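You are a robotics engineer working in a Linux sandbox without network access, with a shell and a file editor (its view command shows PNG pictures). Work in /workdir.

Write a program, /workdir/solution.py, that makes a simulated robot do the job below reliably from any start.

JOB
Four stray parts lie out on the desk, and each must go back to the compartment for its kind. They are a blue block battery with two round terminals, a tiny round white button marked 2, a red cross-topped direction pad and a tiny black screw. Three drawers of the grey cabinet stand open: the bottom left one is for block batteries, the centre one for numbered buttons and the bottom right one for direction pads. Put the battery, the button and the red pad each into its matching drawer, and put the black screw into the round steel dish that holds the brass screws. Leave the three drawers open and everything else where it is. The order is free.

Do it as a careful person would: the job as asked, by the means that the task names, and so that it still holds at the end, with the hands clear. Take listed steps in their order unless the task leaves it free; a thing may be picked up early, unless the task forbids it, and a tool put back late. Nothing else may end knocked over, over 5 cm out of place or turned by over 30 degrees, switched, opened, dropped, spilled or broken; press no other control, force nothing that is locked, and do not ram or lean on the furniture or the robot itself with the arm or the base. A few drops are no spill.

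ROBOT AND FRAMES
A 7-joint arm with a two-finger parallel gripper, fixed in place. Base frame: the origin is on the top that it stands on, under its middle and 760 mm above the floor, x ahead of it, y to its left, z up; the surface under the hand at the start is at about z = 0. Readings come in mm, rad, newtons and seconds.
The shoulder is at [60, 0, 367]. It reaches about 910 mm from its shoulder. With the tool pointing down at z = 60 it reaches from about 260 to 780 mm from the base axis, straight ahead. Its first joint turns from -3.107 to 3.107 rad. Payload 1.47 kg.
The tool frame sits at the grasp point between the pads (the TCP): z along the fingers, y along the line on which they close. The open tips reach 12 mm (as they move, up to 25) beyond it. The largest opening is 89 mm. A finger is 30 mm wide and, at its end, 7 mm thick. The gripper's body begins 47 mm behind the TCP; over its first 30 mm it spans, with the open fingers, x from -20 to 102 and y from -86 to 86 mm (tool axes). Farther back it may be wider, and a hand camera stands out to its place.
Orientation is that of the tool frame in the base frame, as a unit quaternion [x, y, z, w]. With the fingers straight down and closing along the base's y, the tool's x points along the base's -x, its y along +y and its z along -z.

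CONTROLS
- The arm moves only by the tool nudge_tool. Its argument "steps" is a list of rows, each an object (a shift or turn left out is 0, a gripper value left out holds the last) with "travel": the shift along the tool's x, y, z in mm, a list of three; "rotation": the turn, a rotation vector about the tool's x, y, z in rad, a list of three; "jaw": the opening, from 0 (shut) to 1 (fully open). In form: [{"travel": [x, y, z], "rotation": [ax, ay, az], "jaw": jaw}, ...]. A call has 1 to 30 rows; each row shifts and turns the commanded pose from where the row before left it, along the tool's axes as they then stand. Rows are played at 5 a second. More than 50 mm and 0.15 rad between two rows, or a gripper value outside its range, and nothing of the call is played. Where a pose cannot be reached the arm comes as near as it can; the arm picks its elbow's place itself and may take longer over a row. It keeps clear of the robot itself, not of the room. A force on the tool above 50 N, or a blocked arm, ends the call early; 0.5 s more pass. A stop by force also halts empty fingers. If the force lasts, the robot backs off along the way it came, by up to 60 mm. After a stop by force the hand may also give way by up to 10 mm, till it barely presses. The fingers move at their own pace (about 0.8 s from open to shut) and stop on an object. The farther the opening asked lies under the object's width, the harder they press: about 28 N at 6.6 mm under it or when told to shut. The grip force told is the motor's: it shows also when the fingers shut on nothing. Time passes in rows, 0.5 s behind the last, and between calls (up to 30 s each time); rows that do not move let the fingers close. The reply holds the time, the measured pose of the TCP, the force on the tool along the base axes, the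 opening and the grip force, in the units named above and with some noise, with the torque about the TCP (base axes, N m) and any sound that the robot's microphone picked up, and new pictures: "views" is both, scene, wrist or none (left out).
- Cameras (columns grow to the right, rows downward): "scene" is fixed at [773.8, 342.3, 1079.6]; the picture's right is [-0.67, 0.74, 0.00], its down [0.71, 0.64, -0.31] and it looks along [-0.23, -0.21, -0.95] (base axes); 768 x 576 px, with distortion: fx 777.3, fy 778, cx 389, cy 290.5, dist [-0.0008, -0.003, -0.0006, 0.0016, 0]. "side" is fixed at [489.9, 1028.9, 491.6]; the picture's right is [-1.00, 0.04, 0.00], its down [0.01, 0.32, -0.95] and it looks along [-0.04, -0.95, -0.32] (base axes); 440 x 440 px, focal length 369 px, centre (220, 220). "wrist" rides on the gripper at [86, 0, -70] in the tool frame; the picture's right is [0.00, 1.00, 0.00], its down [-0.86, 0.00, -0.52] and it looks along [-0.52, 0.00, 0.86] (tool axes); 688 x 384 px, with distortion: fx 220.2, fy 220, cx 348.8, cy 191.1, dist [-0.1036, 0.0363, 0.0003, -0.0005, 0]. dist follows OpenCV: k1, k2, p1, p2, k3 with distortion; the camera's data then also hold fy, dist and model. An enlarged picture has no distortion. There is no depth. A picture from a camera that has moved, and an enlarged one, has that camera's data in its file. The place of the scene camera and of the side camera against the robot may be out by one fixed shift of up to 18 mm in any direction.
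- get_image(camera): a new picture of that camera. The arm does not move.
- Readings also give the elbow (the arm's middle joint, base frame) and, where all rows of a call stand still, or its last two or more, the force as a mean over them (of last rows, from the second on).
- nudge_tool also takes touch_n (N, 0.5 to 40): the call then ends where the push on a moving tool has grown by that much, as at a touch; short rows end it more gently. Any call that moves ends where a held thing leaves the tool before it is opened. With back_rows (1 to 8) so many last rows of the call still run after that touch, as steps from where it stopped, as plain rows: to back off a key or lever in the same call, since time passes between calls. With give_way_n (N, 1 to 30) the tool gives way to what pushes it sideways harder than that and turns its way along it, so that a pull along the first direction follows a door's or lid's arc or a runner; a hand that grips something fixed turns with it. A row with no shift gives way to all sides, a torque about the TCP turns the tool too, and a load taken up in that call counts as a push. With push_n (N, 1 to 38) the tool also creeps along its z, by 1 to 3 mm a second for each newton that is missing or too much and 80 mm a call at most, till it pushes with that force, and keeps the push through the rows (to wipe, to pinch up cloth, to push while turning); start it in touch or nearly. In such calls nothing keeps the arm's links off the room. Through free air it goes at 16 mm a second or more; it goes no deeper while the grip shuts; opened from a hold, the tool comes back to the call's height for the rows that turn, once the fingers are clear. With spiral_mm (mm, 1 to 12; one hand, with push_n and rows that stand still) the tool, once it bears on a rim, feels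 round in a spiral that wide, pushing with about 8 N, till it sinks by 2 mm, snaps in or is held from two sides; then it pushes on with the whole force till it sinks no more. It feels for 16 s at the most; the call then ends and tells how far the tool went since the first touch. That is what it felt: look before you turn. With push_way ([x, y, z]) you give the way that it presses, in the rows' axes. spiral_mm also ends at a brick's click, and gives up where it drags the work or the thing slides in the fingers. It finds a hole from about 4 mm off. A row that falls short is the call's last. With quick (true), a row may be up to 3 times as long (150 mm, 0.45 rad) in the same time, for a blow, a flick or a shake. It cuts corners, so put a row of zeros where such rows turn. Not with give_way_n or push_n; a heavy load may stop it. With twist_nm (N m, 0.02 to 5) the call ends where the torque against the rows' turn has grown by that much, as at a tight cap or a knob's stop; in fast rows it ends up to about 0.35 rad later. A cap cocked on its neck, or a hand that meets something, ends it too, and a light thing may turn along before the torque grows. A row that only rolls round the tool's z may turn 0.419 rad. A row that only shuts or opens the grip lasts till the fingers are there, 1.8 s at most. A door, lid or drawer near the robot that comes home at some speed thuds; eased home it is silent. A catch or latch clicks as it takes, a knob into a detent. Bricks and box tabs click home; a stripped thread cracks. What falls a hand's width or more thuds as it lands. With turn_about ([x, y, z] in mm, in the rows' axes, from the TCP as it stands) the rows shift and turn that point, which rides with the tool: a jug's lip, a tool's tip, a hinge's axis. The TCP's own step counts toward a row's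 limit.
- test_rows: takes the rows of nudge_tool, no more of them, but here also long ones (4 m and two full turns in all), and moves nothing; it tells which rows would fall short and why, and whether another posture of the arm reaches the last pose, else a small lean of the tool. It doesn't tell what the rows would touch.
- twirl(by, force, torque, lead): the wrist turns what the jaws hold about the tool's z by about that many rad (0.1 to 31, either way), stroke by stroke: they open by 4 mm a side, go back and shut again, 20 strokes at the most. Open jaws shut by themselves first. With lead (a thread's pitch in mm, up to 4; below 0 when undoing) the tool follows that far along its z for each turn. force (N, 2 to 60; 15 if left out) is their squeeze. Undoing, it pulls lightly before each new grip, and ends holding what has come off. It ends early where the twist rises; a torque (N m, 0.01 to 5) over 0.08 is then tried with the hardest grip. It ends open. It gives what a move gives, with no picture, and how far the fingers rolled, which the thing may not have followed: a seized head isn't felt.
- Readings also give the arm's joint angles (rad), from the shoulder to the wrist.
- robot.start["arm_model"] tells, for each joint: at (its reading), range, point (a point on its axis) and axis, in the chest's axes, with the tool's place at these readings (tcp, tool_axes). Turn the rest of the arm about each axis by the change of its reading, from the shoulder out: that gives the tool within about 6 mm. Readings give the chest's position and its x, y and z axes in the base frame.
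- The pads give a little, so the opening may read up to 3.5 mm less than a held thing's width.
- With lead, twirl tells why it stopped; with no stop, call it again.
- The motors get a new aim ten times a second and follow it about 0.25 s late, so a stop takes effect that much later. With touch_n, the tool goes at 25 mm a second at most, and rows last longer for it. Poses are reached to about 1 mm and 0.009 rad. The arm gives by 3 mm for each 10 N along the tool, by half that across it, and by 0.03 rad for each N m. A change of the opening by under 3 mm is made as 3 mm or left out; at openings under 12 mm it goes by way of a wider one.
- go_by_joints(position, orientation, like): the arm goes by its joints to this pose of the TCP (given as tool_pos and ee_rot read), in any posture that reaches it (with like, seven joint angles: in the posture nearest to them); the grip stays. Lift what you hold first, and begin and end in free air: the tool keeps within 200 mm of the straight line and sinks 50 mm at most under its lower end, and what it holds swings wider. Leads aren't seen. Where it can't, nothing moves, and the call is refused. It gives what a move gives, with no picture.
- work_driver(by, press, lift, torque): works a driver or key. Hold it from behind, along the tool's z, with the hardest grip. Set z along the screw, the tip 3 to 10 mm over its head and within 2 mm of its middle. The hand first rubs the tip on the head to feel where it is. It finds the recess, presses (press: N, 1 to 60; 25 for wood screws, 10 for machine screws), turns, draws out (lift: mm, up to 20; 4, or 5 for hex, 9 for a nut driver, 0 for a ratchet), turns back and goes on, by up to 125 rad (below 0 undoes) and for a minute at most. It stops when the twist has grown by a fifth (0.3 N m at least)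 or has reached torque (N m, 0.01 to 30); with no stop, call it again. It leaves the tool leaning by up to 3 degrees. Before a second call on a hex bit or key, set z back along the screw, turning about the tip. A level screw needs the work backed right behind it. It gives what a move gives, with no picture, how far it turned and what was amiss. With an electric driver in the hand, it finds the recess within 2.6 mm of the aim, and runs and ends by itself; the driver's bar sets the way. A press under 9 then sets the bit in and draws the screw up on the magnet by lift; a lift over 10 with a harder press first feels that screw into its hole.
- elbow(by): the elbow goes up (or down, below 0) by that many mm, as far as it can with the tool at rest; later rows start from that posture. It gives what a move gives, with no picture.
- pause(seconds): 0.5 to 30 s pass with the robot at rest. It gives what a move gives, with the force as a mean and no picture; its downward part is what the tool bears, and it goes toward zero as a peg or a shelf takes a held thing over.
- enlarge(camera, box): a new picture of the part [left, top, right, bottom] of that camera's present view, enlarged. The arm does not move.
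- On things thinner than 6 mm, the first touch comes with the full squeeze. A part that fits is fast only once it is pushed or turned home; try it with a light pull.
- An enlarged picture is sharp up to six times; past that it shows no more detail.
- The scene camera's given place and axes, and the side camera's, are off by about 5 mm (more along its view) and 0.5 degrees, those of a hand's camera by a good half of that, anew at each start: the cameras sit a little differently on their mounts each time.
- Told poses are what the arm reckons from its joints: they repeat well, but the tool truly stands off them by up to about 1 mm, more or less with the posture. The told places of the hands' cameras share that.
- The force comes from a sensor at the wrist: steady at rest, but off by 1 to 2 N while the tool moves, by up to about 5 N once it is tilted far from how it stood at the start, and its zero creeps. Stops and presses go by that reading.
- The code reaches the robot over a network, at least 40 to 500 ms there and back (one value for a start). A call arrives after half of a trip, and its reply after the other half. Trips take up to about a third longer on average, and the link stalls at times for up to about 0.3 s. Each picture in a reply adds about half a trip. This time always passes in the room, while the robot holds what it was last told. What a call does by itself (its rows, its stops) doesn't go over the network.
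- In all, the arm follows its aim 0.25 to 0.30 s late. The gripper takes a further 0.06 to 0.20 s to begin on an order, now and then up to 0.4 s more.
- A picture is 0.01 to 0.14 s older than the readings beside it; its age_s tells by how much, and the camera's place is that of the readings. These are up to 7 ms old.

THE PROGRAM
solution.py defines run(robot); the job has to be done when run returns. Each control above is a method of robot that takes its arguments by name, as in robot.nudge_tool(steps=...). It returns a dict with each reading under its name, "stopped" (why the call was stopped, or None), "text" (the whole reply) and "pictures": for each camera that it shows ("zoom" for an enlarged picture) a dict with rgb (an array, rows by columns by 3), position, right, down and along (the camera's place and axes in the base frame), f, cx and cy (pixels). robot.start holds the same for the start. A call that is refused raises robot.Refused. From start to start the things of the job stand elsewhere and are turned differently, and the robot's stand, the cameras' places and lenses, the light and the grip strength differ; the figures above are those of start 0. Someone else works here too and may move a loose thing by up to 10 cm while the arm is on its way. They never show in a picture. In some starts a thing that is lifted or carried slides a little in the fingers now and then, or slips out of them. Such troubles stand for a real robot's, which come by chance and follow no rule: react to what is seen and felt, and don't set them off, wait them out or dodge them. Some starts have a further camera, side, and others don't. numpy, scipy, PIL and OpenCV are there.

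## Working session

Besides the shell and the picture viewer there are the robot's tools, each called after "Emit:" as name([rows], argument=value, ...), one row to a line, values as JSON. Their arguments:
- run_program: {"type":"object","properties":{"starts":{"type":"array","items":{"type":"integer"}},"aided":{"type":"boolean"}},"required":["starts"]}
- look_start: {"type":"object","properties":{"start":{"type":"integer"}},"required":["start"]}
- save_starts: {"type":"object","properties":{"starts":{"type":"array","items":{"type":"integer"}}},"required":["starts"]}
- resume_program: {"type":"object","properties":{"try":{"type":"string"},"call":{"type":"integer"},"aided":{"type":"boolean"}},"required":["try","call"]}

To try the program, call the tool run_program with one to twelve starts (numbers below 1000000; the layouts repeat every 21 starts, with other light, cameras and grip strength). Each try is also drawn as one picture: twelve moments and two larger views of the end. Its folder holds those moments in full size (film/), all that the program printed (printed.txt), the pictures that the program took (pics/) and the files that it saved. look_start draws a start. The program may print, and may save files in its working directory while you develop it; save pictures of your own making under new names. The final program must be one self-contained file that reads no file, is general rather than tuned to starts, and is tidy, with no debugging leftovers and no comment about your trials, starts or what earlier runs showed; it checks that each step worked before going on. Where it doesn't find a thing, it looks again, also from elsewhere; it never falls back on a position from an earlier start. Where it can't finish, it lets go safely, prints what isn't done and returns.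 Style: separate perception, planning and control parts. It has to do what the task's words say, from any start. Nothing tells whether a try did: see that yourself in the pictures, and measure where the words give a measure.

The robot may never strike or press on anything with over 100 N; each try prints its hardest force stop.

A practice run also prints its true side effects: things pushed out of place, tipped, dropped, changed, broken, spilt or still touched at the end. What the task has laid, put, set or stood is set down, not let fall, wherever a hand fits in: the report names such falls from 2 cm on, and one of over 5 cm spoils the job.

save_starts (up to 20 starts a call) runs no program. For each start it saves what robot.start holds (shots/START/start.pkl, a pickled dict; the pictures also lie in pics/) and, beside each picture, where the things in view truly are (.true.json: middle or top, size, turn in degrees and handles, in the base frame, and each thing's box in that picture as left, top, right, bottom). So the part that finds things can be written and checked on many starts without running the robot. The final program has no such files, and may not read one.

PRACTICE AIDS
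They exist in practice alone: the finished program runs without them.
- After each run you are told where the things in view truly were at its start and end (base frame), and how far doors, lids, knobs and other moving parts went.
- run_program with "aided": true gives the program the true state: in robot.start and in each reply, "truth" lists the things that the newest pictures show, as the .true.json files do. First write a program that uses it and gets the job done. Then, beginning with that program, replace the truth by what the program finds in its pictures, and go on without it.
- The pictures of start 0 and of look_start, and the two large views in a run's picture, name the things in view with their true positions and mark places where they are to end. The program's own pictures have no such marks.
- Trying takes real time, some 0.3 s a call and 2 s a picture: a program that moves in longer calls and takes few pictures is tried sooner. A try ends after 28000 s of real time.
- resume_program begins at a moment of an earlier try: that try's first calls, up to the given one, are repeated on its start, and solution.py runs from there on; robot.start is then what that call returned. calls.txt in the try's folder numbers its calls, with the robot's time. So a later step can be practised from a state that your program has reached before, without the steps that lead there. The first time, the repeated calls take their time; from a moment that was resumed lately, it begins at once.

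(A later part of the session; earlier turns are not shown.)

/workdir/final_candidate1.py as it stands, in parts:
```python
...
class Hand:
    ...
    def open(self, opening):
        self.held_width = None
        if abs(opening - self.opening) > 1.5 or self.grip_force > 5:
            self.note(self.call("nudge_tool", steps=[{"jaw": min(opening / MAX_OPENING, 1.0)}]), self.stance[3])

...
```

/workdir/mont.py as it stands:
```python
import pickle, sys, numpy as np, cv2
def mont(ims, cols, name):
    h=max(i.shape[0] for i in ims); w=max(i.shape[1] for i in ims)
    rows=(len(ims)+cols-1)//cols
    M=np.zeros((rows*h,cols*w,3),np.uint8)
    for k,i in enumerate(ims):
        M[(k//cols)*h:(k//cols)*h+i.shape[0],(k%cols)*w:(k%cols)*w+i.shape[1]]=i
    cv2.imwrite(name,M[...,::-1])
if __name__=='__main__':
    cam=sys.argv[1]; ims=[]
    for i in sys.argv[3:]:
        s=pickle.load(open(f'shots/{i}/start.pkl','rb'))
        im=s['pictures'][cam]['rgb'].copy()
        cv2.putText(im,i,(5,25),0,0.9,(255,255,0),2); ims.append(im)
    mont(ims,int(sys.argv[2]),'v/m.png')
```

View /workdir/v/btn78.png

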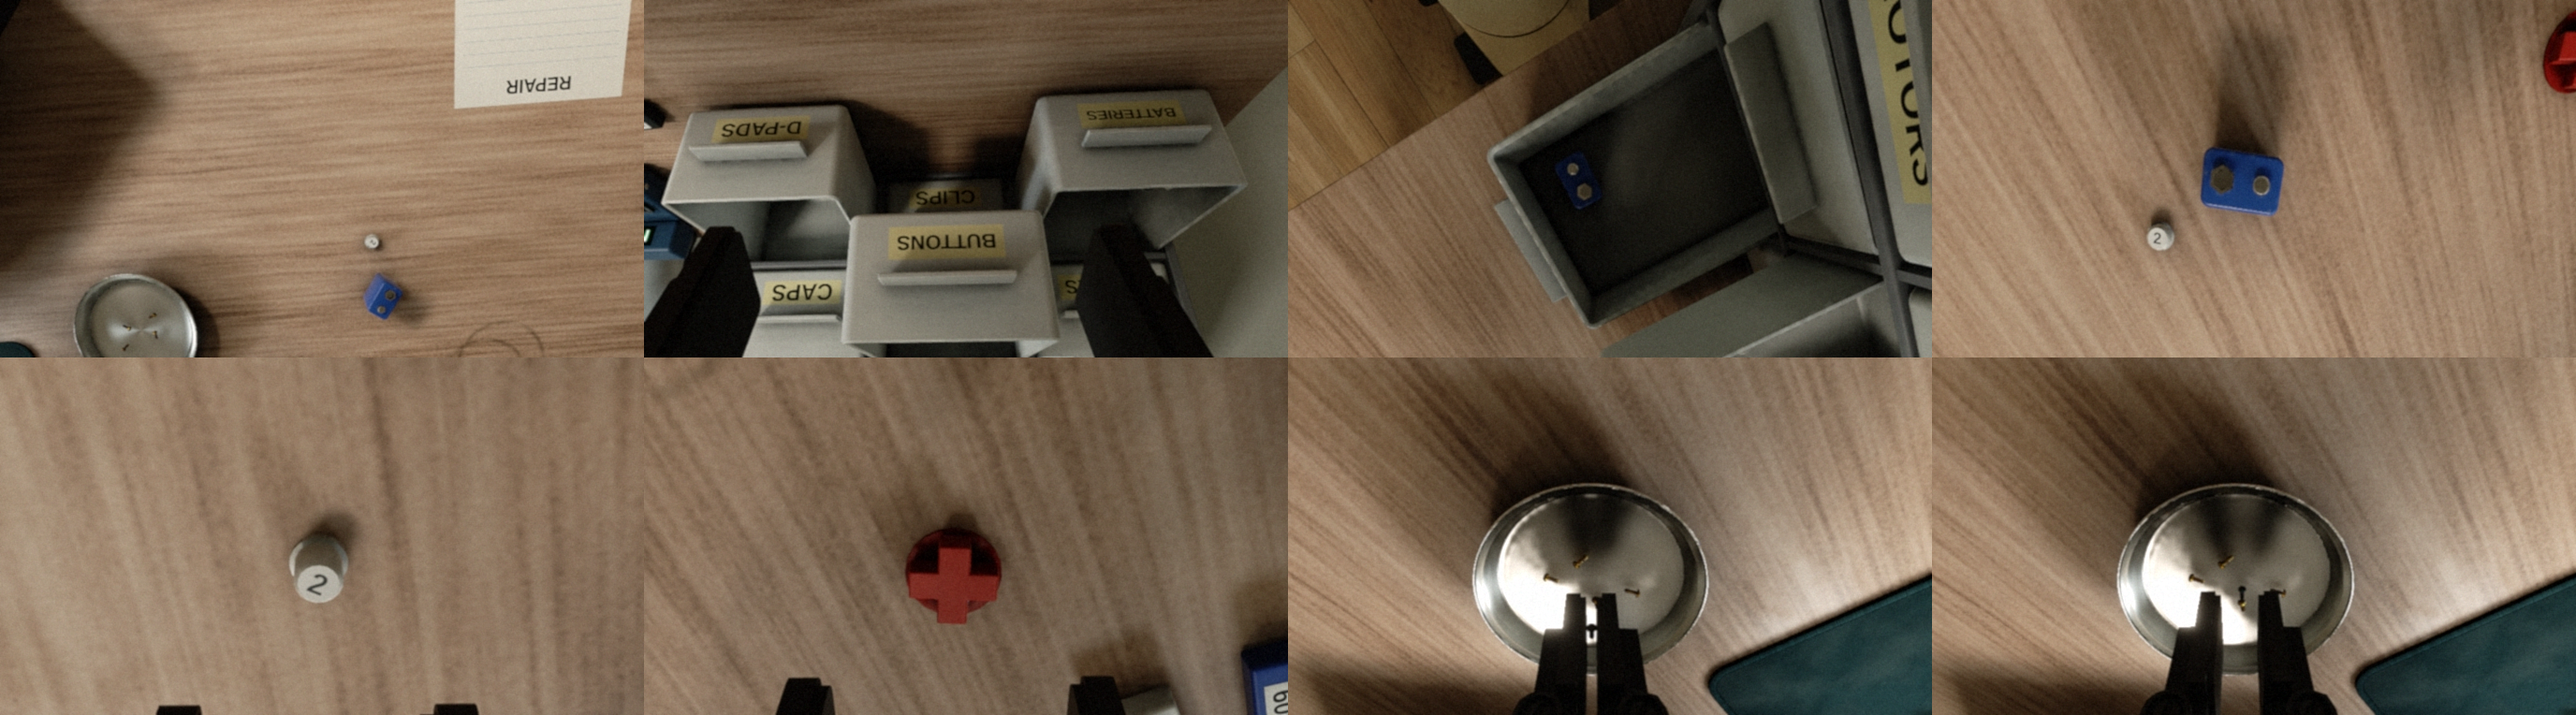

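```bash
cd /workdir; python3 - <<'E'
from mont import mont
from PIL import Image
import numpy as np, cv2
def L(s,n):
    a=np.array(Image.open(f'runs/036_start{s}/pics/{n:03d}_zoom.png').convert('RGB'))
    a=cv2.resize(a,(516,288)); cv2.putText(a,f'{s}:{n}',(5,25),0,0.8,(255,255,0),2); return a
sel={78:[91,94,126,129],81:[203,206,235,238],83:[93,97,157,160],96:[217,220,252,256]}
mont([L(s,n) for s,ns in sel.items() for n in ns],4,'v/btn_all.png')
E
```

```text
(no output)
```

View /workdir/v/btn_all.png

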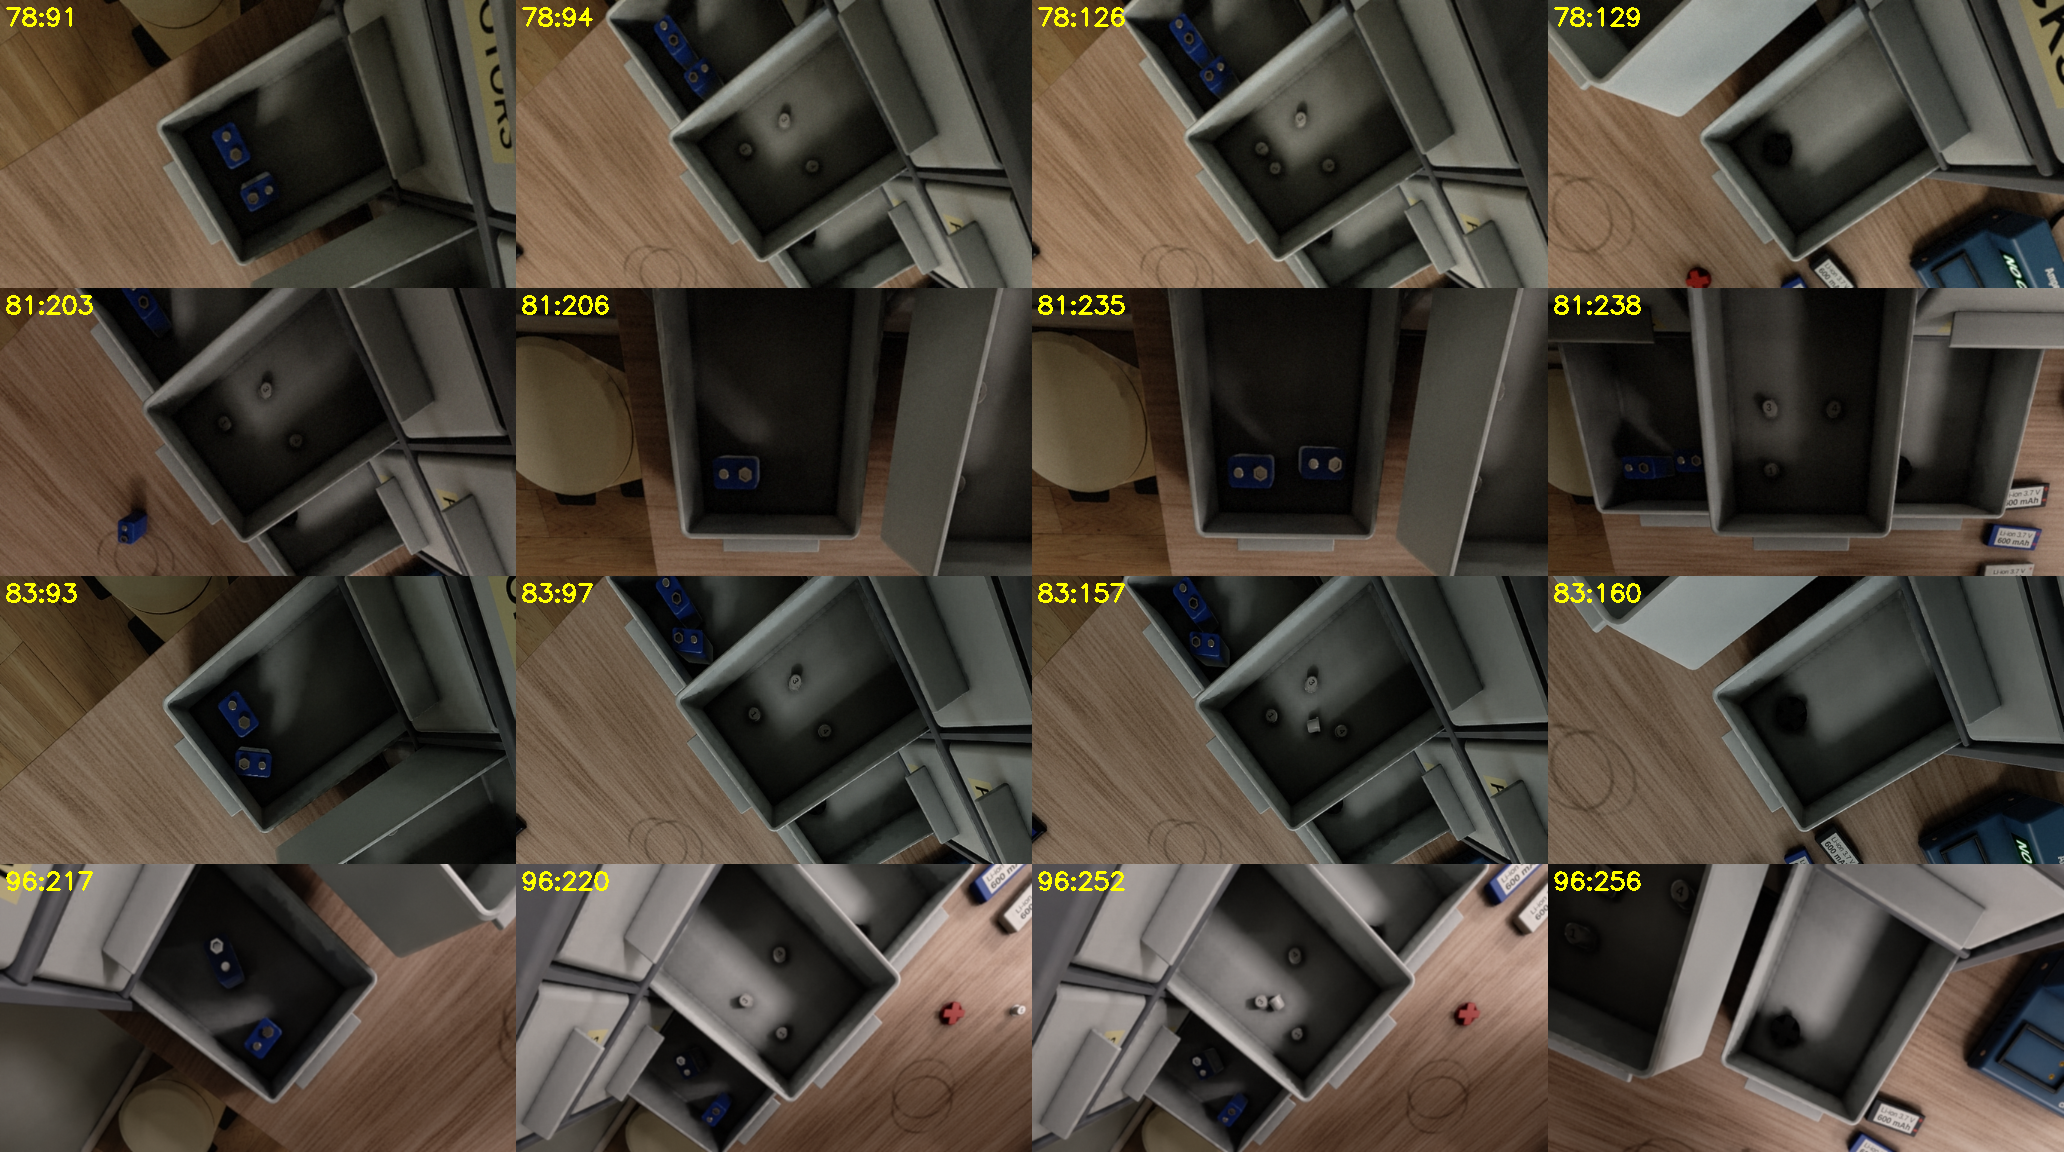

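```bash
cd /workdir; python3 - <<'E'
from mont import mont
from PIL import Image
import numpy as np, cv2
def L(s,n):
    a=np.array(Image.open(f'runs/036_start{s}/pics/{n:03d}_zoom.png').convert('RGB'))
    cv2.putText(a,f'{s}:{n}',(5,25),0,0.8,(255,255,0),2); return a
mont([L(81,n) for n in [238,270,273,302]],2,'v/btn81b.png')
E
grep -n "LONGEST_DROP" src/*.py; grep -n "def lower" -A60 src/e_job.py | head -120
```

```text
src/c_planning.py:10:LONGEST_DROP = 46.0
src/c_planning.py:335:                + 0.6 * hang + 0.5 * np.maximum(hang - 16, 0) + 4 * np.maximum(drop - LONGEST_DROP + 1, 0)
src/c_planning.py:340:                           [*place.half, LONGEST_DROP, np.pi, lean, lean, len(holds) - 1e-6], 6000, 28, 50)
src/c_planning.py:347:        if free[0] and gaps[0, 0] > 4 and gaps[0, 3] > 0 and drop <= LONGEST_DROP:
src/e_job.py:394:                if aside > 8 or release.drop + above > LONGEST_DROP:
388:    def lower(self, release, way_in, trail):
389-        """Feel along the way in and on down as far as the hand fits, adding the stances passed to `trail`."""
390-        hand, end = self.hand, way_in[-1]
391-        for goal in way_in[1:]:
392-            if hand.move(goal, CAUTIOUS, touch=3.5):
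393-                aside, above = np.linalg.norm((hand.stance - end)[:2]), hand.stance[2] - end[2]
394-                if aside > 8 or release.drop + above > LONGEST_DROP:
395-                    raise Trouble("the hand met something on the way in")
396-                return
397-            trail.append(goal)
398-        touched = hand.move(shifted(end, -release.sink * UP), CREEPING, touch=2.5)
399-        if touched and hand.stance[2] > end[2] - release.height + 4:
400-            hand.move(shifted(hand.stance, 2.0 * UP), CREEPING)
401-
402-    def set_back(self, grasp, trail):
403-        """Go back along a trail and let go where it began."""
404-        hand = self.hand
405-        hand.retrace(trail[1:])
406-        hand.move(trail[0], CAUTIOUS, touch=3.0)
407-        hand.open(grasp.opening)
408-        hand.move(shifted(hand.stance, -HOVER * attitude(hand.stance)[:, 2]), GENTLE)
409-
410-    def confirm_dish(self, place):
411-        """From over the dish, make sure that it is still there, and keep the picture to compare with afterwards."""
412-        frame = place.snapshots[0].frame
413-        view = self.look(frame)
414-        quality, centre = measure_dish(view, self.cabinet, place.centre, 20.0)
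415-        if quality < 0.28 or np.linalg.norm((centre - place.centre)[:2]) > 9:
416-            raise Trouble("the dish is not where it was")
417-        place.snapshots.insert(0, Snapshot(view, self.hand.stance, frame))
418-
419-    def transfer(self, kind, place):
420-        """Find a part and take it to a place; tells whether a way was found to do so.
421-
422-        The fingers go down only where two pictures agree that the part lies.
423-        """
424-        earlier = None
425-        for _ in range(4):
426-            part = self.locate(kind, place)
427-            plan = self.plan_transfer(part, place)
428-            if plan is None:
429-                return False
430-            release, approach, route = plan
431-            self.hand.open(release.grasp.opening)
432-            self.hand.follow(approach.stances)
433-            seen = self.look_again(part, place)
434-            witness = next((other for other in (seen, earlier) if other is not None and other.lies_like(part)), None)
435-            if witness is not None:
436-                break
437-            earlier = part
438-            self.free_hand()
439-        else:
440-            raise Trouble("it never lay where it had just been seen")
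441-        self.close_in(release.grasp, (witness.centre - part.centre) / 2)
442-        self.desk.forget(part)
443-        try:
444-            self.carry(release, route, place)
445-            centre = release.grasp.load.posed(release.stance)[0]
446-        except Dropped as trouble:
447-            print(f"{kind}: {trouble}")
448-            centre = release.grasp.load.posed(self.hand.stance)[0]
```

View /workdir/v/btn81b.png

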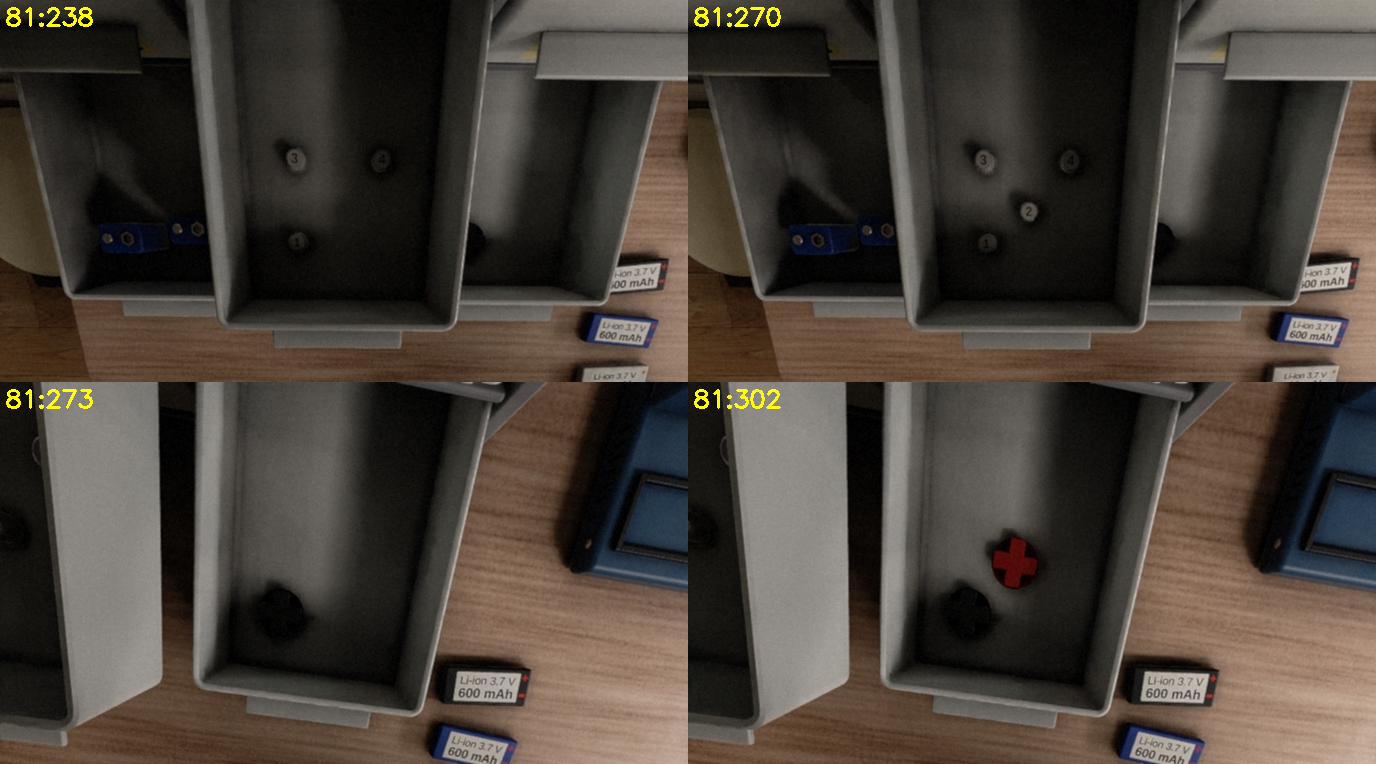

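```bash
cd /workdir; sed -n 1,60p src/c_planning.py; sed -n 255,400p src/c_planning.py
```

```text
# ======================================================================================================
# Planning
# ======================================================================================================

# Clearances kept in free travel, in the order of Room.gaps: furniture, desk, loose things, reach.
EMPTY_MARGINS = np.array([20.0, 70.0, 20.0, 0.0])
LOADED_MARGINS = np.array([16.0, 26.0, 9.0, 0.0])
HOVER, HANDLE_APPROACH, HANDLE_OPENING = 65.0, 45.0, 80.0
# The most that a part's centre may sink once it is let go, even if it then topples.
LONGEST_DROP = 46.0
# How much a tilted grasp is shunned, per rad: tilted fingertips ride up over a thing as low as the screw.
TILT_COST = {"battery": 4.0, "button": 60.0, "pad": 60.0, "screw": 250.0}


def box_gap(positions, axes, own, others):
    """Least separation of boxes on posed frames from axis-aligned boxes; below zero where they overlap."""
    own_axes = axes.transpose(0, 2, 1)
    crossed = np.cross(own_axes[:, :, None], np.eye(3)).reshape(-1, 9, 3) + 1e-6
    normals = unit(np.concatenate([np.broadcast_to(np.eye(3), axes.shape), own_axes, crossed], axis=1))
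    own_middle = (normals @ positions[:, :, None] + normals @ axes @ own.mean(1).T).astype(np.float32)
    own_reach = (np.abs(normals @ axes) @ (own[:, 1] - own[:, 0]).T / 2).astype(np.float32)
    gaps = []
    for low, high in others:
        middle, reach = (normals @ (low + high) / 2).astype(np.float32), np.abs(normals) @ (high - low) / 2
        apart = np.abs(own_middle - middle[..., None]) - own_reach - reach.astype(np.float32)[..., None]
        gaps.append(apart.max(1).min(1))
    return np.min(gaps, axis=0)


def evolve(cost, low, high, samples, seeds, rounds):
    """Minimise a cost within bounds from many starting points; gives the ends reached, the best first.

    Each start takes random steps, whose spread it shapes after the best of its last steps.
    """
    random, low, high = np.random.default_rng(0), np.array(low, float), np.array(high, float)
    values = random.uniform(low, high, (samples, len(low)))
    costs = cost(values)
    keep = np.argsort(costs)[:seeds]
    values, costs, each = values[keep], costs[keep], np.arange(seeds)
    spreads = np.tile(np.diag((0.08 * (high - low)) ** 2), (seeds, 1, 1))
    for _ in range(rounds):
        shapes = np.linalg.cholesky(spreads + 1e-9 * np.eye(len(low)))
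        steps = random.normal(size=(seeds, 16, len(low))) @ shapes.swapaxes(1, 2)
        trials = np.clip(values[:, None] + steps, low, high)
        trial_costs = cost(trials.reshape(-1, len(low))).reshape(seeds, -1)
        ranks = trial_costs.argsort(1)
        good = np.take_along_axis(trials - values[:, None], ranks[:, :4, None], 1)
        spreads = 0.6 * spreads + 0.1 * good.swapaxes(1, 2) @ good
        better = trial_costs[each, ranks[:, 0]] < costs
        values[better], costs[better] = trials[each, ranks[:, 0]][better], trial_costs[each, ranks[:, 0]][better]
    order = np.argsort(costs)
    return values[order], costs[order]


def shortfall(values, wanted):
    return np.maximum(wanted - values, 0.0)


def distinct(items, stance_of):
    """Items in their order, without those whose stance is much like an earlier one."""
        costs = (shortfall(gaps, (9, 0, 6, 25)) @ (3, 0, 2, 0.3) + shortfall(gaps[:, 2], -3) + 8 * repeats
                 + room.arm.wrist(stances)[1] + 20 * askew + TILT_COST[part.kind] * np.abs(stances[:, 5]))
        feasible += [replace(grasp, cost=cost + grasp.purchase.cost) for grasp, cost, gap in zip(grasps, costs, gaps)
                     if gap[0] > 3 and gap[1] > -0.5 and gap[3] > 2]
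    return sorted(feasible, key=lambda grasp: grasp.cost)


def plan_handle_grips(room, drawer, pushed_in):
    """Stances that hold a drawer's handle by its ends and stay clear while it slides in so far, the best first."""
    cabinet, grips = room.cabinet, []
    now = cabinet.pushed_in.get(drawer, 0.0)
    sliding = replace(room, cabinet=cabinet.with_push(drawer, max(now, pushed_in) + 12), held=drawer)
    handle = np.array([cabinet.front(drawer) + 3, drawer[0] * DRAWER_PITCH, drawer[1] * ROW_PITCH + HANDLE_HEIGHT])
    tips = box_corners(hand_boxes(2 * HANDLE_HALF)[:2]).reshape(-1, 3)
    for tilt in np.radians(np.r_[35:86:5, -35:-86:-5]):
        stance = np.array([0.0, 0.0, 0.0, cabinet.yaw + np.pi * (tilt > 0), 0.0, tilt])
        corners = tips @ attitude(stance).T @ cabinet.axes
        foremost = corners[corners[:, 0].argmin()] * [1, 0, 1]
        stance[:3] = cabinet.to_base(handle - foremost + 14.0 * (abs(tilt) / (np.pi / 2)) ** 3 * UP)
        ends = [shifted(stance, away * cabinet.outward) for away in (now - pushed_in, HANDLE_APPROACH)]
        gaps = sliding.least_gaps(np.array([stance, stance]), np.array(ends), HANDLE_OPENING, count=6).min(0)
        if (gaps > (4, 12, 2, 2)).all():
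            grips.append((shortfall(gaps, (12, 25, 15, 30)) @ (3, 1, 2, 0.5) + 10 * abs(abs(tilt) - 1.1), stance))
    return [stance for _, stance in sorted(grips, key=lambda grip: grip[0])]


def plan_releases(room, place, grasps):
    """Ways to set a part down in a place with one of its grasps, the best first.

    A battery is set down squarely on a face; the flat parts may lean a little and then settle by themselves.
    A part that is held by its edges may turn in the fingers, so it does not go into a drawer.
    """
    room, groups = replace(room, hollow=place.drawer, clutter=(place.contents,)), {}
    for grasp in grasps:
        if grasp.square or place.drawer is None:
            group = groups.setdefault((grasp.width, grasp.square, grasp.purchase), {})
            group.setdefault(round(grasp.stance[5], 2), grasp)
    releases = []
    for best_by_tilt in islice(groups.values(), 4):
        holds = sorted((hold for grasp in best_by_tilt.values() for hold in level_holds(grasp, place)),
                       key=lambda hold: hold[0])
        releases += search_releases(room, place, holds)
    return distinct(sorted(releases, key=lambda release: release.cost), lambda release: release.stance)


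def level_holds(grasp, place):
    """Tilts at which a held part is level, as (tilt, grasp, cost). A toppled battery may be stood up again."""
    part, tilt = grasp.part, grasp.stance[5]
    yield tilt, grasp, grasp.cost + 15 * (part.is_toppled and place.name == "desk")
    if part.is_toppled and grasp.square and grasp.width < max(part.size):
        for upright in (tilt - np.pi / 2, tilt + np.pi / 2):
            if abs(upright) < 1.45:
                yield upright, grasp, grasp.cost + 5


def search_releases(room, place, holds):
    """Optimise where to let go, over holds of one kind given as (tilt when level, grasp, cost)."""
    level_tilts, grasps, hold_costs = zip(*holds)
    centres, axes = (np.array([getattr(grasp.load, name) for grasp in grasps]) for name in ("centre", "axes"))
    size, opening, floor = grasps[0].load.size, grasps[0].release_opening, place.centre[2]
    tips = box_corners(hand_boxes(grasps[0].width)[:2]).reshape(-1, 3)
    lean = 0.07 if grasps[0].part.kind == "battery" else 0.7

    def posed(values):
        """The stances and loads, how high the parts hang, and how far their centres could drop."""
        hold = values[:, 6].astype(int)
        load = Load(size, centres[hold], axes[hold])
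        stances = np.c_[np.zeros((len(values), 3)), values[:, 3:5], values[:, 5] + np.take(level_tilts, hold)]
        middle, turn = load.posed(stances)
        half_height = np.abs(turn[:, 2]) @ size / 2
        lowest = np.minimum(middle[:, 2] - half_height, (attitude(stances)[:, 2] @ tips.T).min(1))
        stances[:, :2] = (place.spot(values[:, :2]) - middle)[:, :2]
        stances[:, 2] = floor + values[:, 2] - lowest
        height = stances[:, 2] + middle[:, 2] - floor
        return stances, load, height - half_height, height - min(size) / 2

    def cost(values):
        stances, load, hang, drop = posed(values)
        gaps = room.gaps(stances, opening, load)
        return (shortfall(gaps, (7, 0, 4, 2)) @ (3, 0, 2.5, 2) + shortfall(gaps, (4.5, 0, 1.5, 30)) @ (6, 0, 6, 0.08)
                + 0.6 * hang + 0.5 * np.maximum(hang - 16, 0) + 4 * np.maximum(drop - LONGEST_DROP + 1, 0)
                + 8 * np.abs(values[:, 4:6]).sum(1) + np.take(hold_costs, values[:, 6].astype(int))
                + np.linalg.norm(values[:, :2] / place.half, axis=1))

    values, costs = evolve(cost, [*-place.half, 0, -np.pi, -lean, -lean, 0],
                           [*place.half, LONGEST_DROP, np.pi, lean, lean, len(holds) - 1e-6], 6000, 28, 50)
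    stances, _, _, drops = posed(values)
    releases = []
    for stance, drop, value, total in zip(stances, drops, values, costs):
        grasp, depths = grasps[int(value[6])], np.arange(0.0, value[2] + 4)
        gaps = room.gaps(shifted(np.tile(stance, (len(depths), 1)), -depths[:, None] * UP), opening, grasp.load)
        free = np.logical_and.accumulate((gaps[:, 2] > 1) & (gaps[:, 3] > -2))
        if free[0] and gaps[0, 0] > 4 and gaps[0, 3] > 0 and drop <= LONGEST_DROP:
            releases.append(Release(grasp, stance, drop, value[2], depths[free][-1], total))
    return releases


def hidden_share(lens, stance, centre):
    """How much of a dish's outline around a centre the robot's stand hides from the hand's camera at a stance."""
    outline = centre + DISH_FLOOR_RADIUS * heading(np.arange(16) * np.pi / 8)
    return sight_blocked(stance[:3] + attitude(stance) @ lens.position, outline, STAND).mean()


def leg_costs(starts, ends, load):
    """Length of straight legs; a load makes the high ones dear, for it should never have far to fall."""
    change = ends - starts
    lengths = np.linalg.norm(change[..., :3], axis=-1) + 100 * np.abs(change[..., 3:]).sum(-1)
    if load is not None:
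        lengths = lengths * (1 + np.maximum((starts + ends)[..., 2] / 2 - 50, 0) / 30)
    return lengths + 15 * (lengths > 0)


def escapes(room, stance, opening, load, margins):
    """Ways from a stance out to free air, as an array of four stances each, and their costs."""
    back, outward = -attitude(stance)[:, 2], room.cabinet.outward
    radial = unit((stance[:3] - room.arm.shoulder) * [1, 1, 0])
    stages = ([0 * UP, 35 * back, 80 * back, 55 * outward + 12 * UP, 120 * outward + 15 * UP,
               *(55 * UP + 12 * heading(room.cabinet.yaw + np.arange(6) * np.pi / 3))],
              [rise * UP for rise in (0, 12, 22, 32, 45, 60, 80, 120, 170, 240)],
              [away * outward for away in (0, 50, 100, 160, 240)] + [70 * radial, -70 * radial])
    least = np.minimum(room.gaps(stance[None], opening, load)[0] - (1, 0.5, 2, 1), (3, margins[1], 1, 0))
    ways, costs = stance[None, None], np.zeros(1)
    for shifts in stages:
        ways = np.array([np.vstack([way, shifted(way[-1], shift)]) for way in ways for shift in shifts])
        gaps = room.least_gaps(ways[:, -2], ways[:, -1], opening, load, 10)
        dragged = np.linalg.norm(ways[:, -1, :2] - stance[:2], axis=1) * (ways[:, -2] == stance).all(1)
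        costs = (np.repeat(costs, len(shifts)) + leg_costs(ways[:, -2], ways[:, -1], load)
                 + shortfall(gaps, margins) @ (25, 0, 15, 0) + 2 * dragged * (load is not None))
        fit = (gaps >= least).all(1)
        ways, costs = ways[fit], costs[fit]
    order = np.argsort(costs)
    order = order[(room.gaps(ways[order, -1], opening, load) >= margins).all(1)]
    _, first = np.unique(ways[order, -1, :3] // 25, axis=0, return_index=True)
    keep = order[np.sort(first)][:60]
    return ways[keep], costs[keep]


def plan_routes(room, start, goal, opening, load=None):
    """Routes between two stances, the best first. Halfway they may bulge in or out, and stand the tool upright."""
    margins = EMPTY_MARGINS if load is None else LOADED_MARGINS
    goal = np.r_[goal[:3], start[3] + wrap(goal[3] - start[3]), goal[4:]]
    (outs, out_costs), (ins, in_costs) = (escapes(room, end, opening, load, margins) for end in (start, goal))
    other_way = np.array([0, 0, 0, -2 * np.pi * np.sign(goal[3] - start[3]), 0, 0])
    levellings = 1 + (min(abs(start[5]), abs(goal[5])) > 0.3)
    options = np.indices((len(outs), len(ins), 2, 3, levellings)).reshape(5, -1).T
    first, last = outs[options[:, 0], -1], ins[options[:, 1], -1] + options[:, 2:3] * other_way
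```

```bash
cd /workdir; sed -n 300,388p src/e_job.py; sed -n 448,600p src/e_job.py; head -c 1500 runs/036_start98/calls.txt; ls runs/036_start98/pics | head -8
```

```text
                        place = None
                    if place is not None:
                        return place
        raise Trouble("the dish was not found")

    # ---- Handling parts ------------------------------------------------------------------------------

    def plan_carries(self, release, place):
        """Routes that take a part from where it lies to its release; into the dish they lead straight down."""
        grasp, headroom = release.grasp, DISH_HEADROOM * (place.name == "dish")
        room = self.room(grasp.part, [(place.centre, DISH_RADIUS + 12)] if headroom else [], place.drawer)
        room = replace(room, clutter=(*room.clutter, place.contents))
        goal = shifted(release.stance, headroom * UP)
        routes = plan_routes(room, grasp.stance, goal, grasp.release_opening, grasp.load)
        return [route.with_descent(headroom) if headroom else route for route in islice(routes, 2)]

    def plan_transfer(self, part, place):
        """A release, the route to hover over its grasp and the route that carries the part; None if out of reach."""
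        if self.hand.is_contorted:
            self.straighten()
        room, grasps = self.room(), plan_grasps(self.room(part), part, self.failed_grasps[part.kind])
        releases = plan_releases(room, place, grasps)
        if place.name == "dish":
            releases.sort(key=lambda release: release.cost + 40 * hidden_share(
                self.hand.lens, shifted(release.stance, DISH_HEADROOM * UP), place.centre))
        for ceiling, release in product((LOW_CARRY, np.inf), releases[:8]):
            grasp = release.grasp
            carries = [route for route in self.plan_carries(release, place)
                       if route.stances[:, 2].max() < release.stance[2] + ceiling]
            if carries:
                self.line_up(grasp.stance)
                approaches = plan_routes(room, self.hand.stance, grasp.hover, grasp.opening)
                for approach, carry in product(islice(approaches, 2), carries):
                    if self.hand.can_follow(approach.stances, carry.stances):
                        return release, approach, carry
        return None

    def look_again(self, part, place):
        """From the hover: the part as it lies now, or None if it has gone."""
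        view = self.look(square(part.centre * [1, 1, 0], 18 + 1.5 * part.radius, part.size[2]))
        if view.sees(part.corners(), self.cabinet).mean() < 0.6:
            return part
        return self.best_match(view, part, place, 0.3)

    def close_in(self, grasp, shift):
        """From the hover, feel the way down to a part and grip it; a screw is taken with the tips on the desk."""
        hand, on_desk = self.hand, TIP_HEIGHT[grasp.part.kind] == 0
        goal = hand.aligned(shifted(grasp.stance, shift))[0]
        hover, along = hand.stance, attitude(goal)[:, 2]
        try:
            if hand.move(shifted(goal, -7 * along), CAUTIOUS, touch=4.0):
                raise Trouble("the fingers met something on the way down")
            touched = hand.move(shifted(goal, 3.0 * on_desk * along), CREEPING, touch=2.5)
            if (touched and hand.stance[2] > goal[2] + 2.5) or (on_desk and not touched):
                raise Trouble("the fingers did not get down beside it")
            if on_desk:
                hand.move(shifted(hand.stance, -DESK_PRELOAD * UP), CREEPING)
            hand.grip(grasp.width if grasp.square else min(grasp.part.size), grasp.width)
        except Trouble:
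            self.failed_grasps[grasp.part.kind].append(grasp.stance)
            if hand.grip_force > 5:
                hand.open(grasp.opening)
            hand.move(hover, GENTLE)
            raise

    def carry(self, release, route, place):
        """Take the held part along a route and set it down; if that fails, bring it back to where it lay."""
        hand, grasp = self.hand, release.grasp
        way_out, way_in = np.split(hand.aligned(route.stances), [len(route.way_out)])
        way_out[:, :3] += hand.stance[:3] - way_out[0, :3]
        trail = [hand.stance]
        try:
            for goal in (*way_out[1:], way_in[0]):
                hand.move(goal, GENTLE)
                trail.append(goal)
            if place.name == "dish" and hidden_share(hand.lens, hand.stance, place.centre) < 0.6:
                self.confirm_dish(place)
            self.lower(release, way_in, trail)
        except Dropped:
            hand.retrace(trail[len(way_out):])
            raise
        except Trouble:
            self.failed_grasps[grasp.part.kind].append(grasp.stance)
            self.set_back(grasp, trail)
            raise
        hand.open(grasp.release_opening)
        hand.retrace(trail[len(way_out):])

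    def lower(self, release, way_in, trail):
            centre = release.grasp.load.posed(self.hand.stance)[0]
        self.last_seen[kind], self.sightings[kind] = centre, []
        if place.name == "desk":
            self.sightings[kind] = [replace(part, centre=np.r_[centre[:2], part.centre[2]])]
        return True

    def free_hand(self):
        """Lower whatever is still held until it touches, get out into the open and spread the fingers."""
        hand = self.hand
        if hand.held_width is not None:
            opening, hand.held_width = hand.opening + 8, None
            hand.move(np.r_[hand.stance[:2], 20.0, hand.stance[3:]], CAUTIOUS, touch=3.0)
            hand.open(opening)
        if hand.opening < MAX_OPENING - 5:
            self.rise()
            hand.open(MAX_OPENING)

    def retake(self, before, place):
        """Take a snapshot of a place again, from the same stance or else from near it."""
        hand = self.hand
        if np.linalg.norm(hand.stance[:3] - before.stance[:3]) > 3:
            self.free_hand()
            room = self.room(hollow=place.drawer)
            nearby = plan_looks(room, hand.lens, before.stance, place.centre[None], before.view.position, hand.opening)
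            self.travel([before.stance, *nearby], room)
        view = self.look(before.frame)
        if place.drawer is not None:
            self.note_push(view, place.drawer)
        return view

    def has_arrived(self, kind, place):
        """Look into a place again, for a part that was not there before."""
        least_area = 0.3 * PART_SIZE[kind][0] * PART_SIZE[kind][1]
        return any(newcomer_area(place, before.view, self.retake(before, place), kind) > least_area
                   for before in place.snapshots)

    # ---- A part under the centre drawer --------------------------------------------------------------

    def handle_grips(self, drawer, pushed_in):
        """Ways to hold a drawer's handle. If things beside it seem to be in the way, a slanting view tells more."""
        mirror = np.array([1, drawer[0], 1])
        beside = box_corners(box((40, 180), (180, 260), (0, 100))) * mirror
        for eye in ((230, 40, 210), (320, 220, 200), (200, 400, 230)):
            if not plan_handle_grips(self.room(), drawer, pushed_in):
                with suppress(Trouble):
                    self.look_at(self.cabinet.to_base(beside), self.cabinet.to_base(eye * mirror))
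        return plan_handle_grips(self.room(), drawer, pushed_in)

    def slide_drawer(self, drawer, pushed_in):
        """Slide a drawer by its handle until it is pushed in so far, and look where it ended."""
        hand, outward, before = self.hand, self.cabinet.outward, self.cabinet.pushed_in.get(drawer, 0.0)
        self.free_hand()
        goals = [shifted(grip, HANDLE_APPROACH * outward) for grip in self.handle_grips(drawer, pushed_in)]
        if goals:
            self.line_up(goals[0])
            hand.open(HANDLE_OPENING)
        if not self.go_to_any(goals, self.room()):
            raise Trouble("no clear way leads to a drawer's handle")
        self.unchecked_drawers.add(drawer)
        self.cabinet = self.cabinet.with_push(drawer, min(before, pushed_in))
        try:
            hand.move(shifted(hand.stance, -HANDLE_APPROACH * outward), CAUTIOUS, touch=3.0)
            hand.grip(2 * HANDLE_HALF, 2 * HANDLE_HALF, give_way_n=4.0)
            hand.move(shifted(hand.stance, (before - pushed_in) * outward), CAUTIOUS, give_way_n=6.0)
        except Trouble as trouble:
            print(f"drawer: {trouble}")
        hand.open(HANDLE_OPENING)
        with suppress(FellShort):
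            hand.move(shifted(hand.stance, (HANDLE_APPROACH + max(pushed_in - before, 0.0)) * outward), GENTLE)
        self.free_hand()
        self.look_into(drawer)

    def drawers_ajar(self):
        """The drawers that should stand open but are slid in, the lower ones first."""
        return sorted((drawer for drawer, push in self.cabinet.pushed_in.items() if push > AJAR),
                      key=lambda drawer: drawer[1])

    def reopen_drawers(self):
        """Pull out the drawers that are slid in, after a look at any that has not been seen since it was handled."""
        for drawer in list(self.unchecked_drawers):
            with suppress(Trouble):
                self.look_into(drawer)
        for drawer in self.drawers_ajar():
            for _ in range(3):
                if drawer in self.drawers_ajar():
                    try:
                        self.slide_drawer(drawer, 0.0)
                    except Trouble as trouble:
                        print(f"drawer: {trouble}")

    def bring_into_the_open(self, kind):
        """Move a part that is hard to get at onto the bare desk, sliding drawers out of the way if need be."""
        part = self.sightings[kind][0]
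        place = open_place(self.room(part).clutter[0], self.cabinet)
        if self.transfer(kind, place) or not self.cabinet.overhangs(part.centre):
            return
        neighbour = (1 if self.cabinet.to_local(part.centre)[1] > 0 else -1, 0)
        try:
            for drawer in (CENTRE_DRAWER, neighbour):
                self.slide_drawer(drawer, DEEPEST_PUSH)
                if self.transfer(kind, place):
                    return
        finally:
            self.reopen_drawers()

    # ---- The whole job -------------------------------------------------------------------------------

    def put_away(self, kind):
        """One attempt at a part; tells whether it now lies in its place."""
        self.free_hand()
        place = self.examine_drawer(kind) if kind in DRAWER_OF else self.examine_dish()
        if place.drawer in self.drawers_ajar():
            raise Trouble("its drawer is not fully open")
        if not self.transfer(kind, place):
            print(f"{kind}: it cannot be carried straight from where it lies")
            self.bring_into_the_open(kind)
            return False
        return self.has_arrived(kind, place)

    def recover(self):
        """After a trouble: free the hand, straighten the arm and leave the drawers as they should be."""
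        for step in (self.free_hand, self.straighten, self.reopen_drawers):
            with suppress(*SETBACKS):
                step()

    def do(self):
        self.find_cabinet()
        self.cabinet_views = list(self.survey(NEAR_PATCHES + ["nook"], 380.0)) or self.cabinet_views
        self.cabinet, _ = fit_cabinet(self.cabinet_views, self.cabinet)
        for kind in list(self.left):
            for _ in range(ATTEMPTS):
                try:
                    if self.put_away(kind):
                        self.left.remove(kind)
                        print(f"{kind}: put away")
                        break
                except SETBACKS as trouble:
                    print(f"{kind}: {trouble}")
                    self.recover()
        self.free_hand()
        self.reopen_drawers()


def run(robot):
    job = Job(robot)
    try:
        job.do()
    except SETBACKS as trouble:
        print(f"stopped: {trouble}")
    ajar = job.unchecked_drawers or (job.cabinet and job.drawers_ajar())
    undone = job.left + ["a drawer may not be fully open"] * bool(ajar)
    print("not done: " + ", ".join(undone) if undone else "all four parts are put away")
1 2.5 s nudge_tool
2 8.7 s go_by_joints
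3 9.1 s enlarge
4 10.2 s enlarge
5 16.1 s test_rows
6 20.6 s nudge_tool
7 24.5 s nudge_tool
8 24.9 s enlarge
9 25.5 s enlarge
10 27.9 s test_rows
11 30.8 s nudge_tool
12 31.2 s enlarge
13 33.6 s test_rows
14 36.9 s nudge_tool
15 37.3 s enlarge
16 40.0 s test_rows
17 43.8 s nudge_tool
18 44.2 s enlarge
19 47.3 s test_rows
20 51.8 s nudge_tool
21 56.3 s nudge_tool
22 60.6 s nudge_tool
23 65.0 s nudge_tool
24 66.7 s nudge_tool
25 67.1 s enlarge
26 69.4 s test_rows
27 72.5 s nudge_tool
28 72.9 s enlarge
29 75.2 s test_rows
30 77.4 s nudge_tool
31 80.1 s go_by_joints
32 81.2 s test_rows
33 87.7 s nudge_tool
34 88.1 s enlarge
35 90.7 s test_rows
36 95.2 s nudge_tool
37 99.7 s nudge_tool
38 101.7 s nudge_tool
39 102.0 s enlarge
40 104.3 s test_rows
41 106.4 s nudge_tool
42 110.7 s nudge_tool
43 112.2 s nudge_tool
44 112.6 s enlarge
45 117.9 s test_rows
46 121.8 s nudge_tool
47 123.6 s go_by_joints
48 124.0 s test_rows
49 129.5 s nudge_tool
50 133.4 s nudge_tool
51 134.6 s test_rows
52 136.3 s nudge_tool
53 140.4 s nudge_tool
54 142.3 s nudge_tool
55 142.8 s enlarge
56 146.5 s nudge_tool
57 148.8 s nudge_tool
58 150.4 s nudge_tool
59 152.9 s nudge_tool
60 156.6 s nudge_tool
61 159.5 s nudge_tool
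62 162.6 s nudge_tool
63 164.3 s nudge_tool
64 166.2 s nudge_tool
65 167.7 s nudge_tool
66 169.8 s nudge_tool
67 171.9 s nudge_tool
68 174.2 s nudge_tool
69 175.9 s nudge_tool
70 177.2 s test_rows
71 178.7 s nudge_tool
72 184.6 s nudge_tool
73 185.0 s e000_scene.json
000_scene.png
000_side.json
000_side.png
000_wrist.json
000_wrist.png
004_zoom.json
004_zoom.png
```

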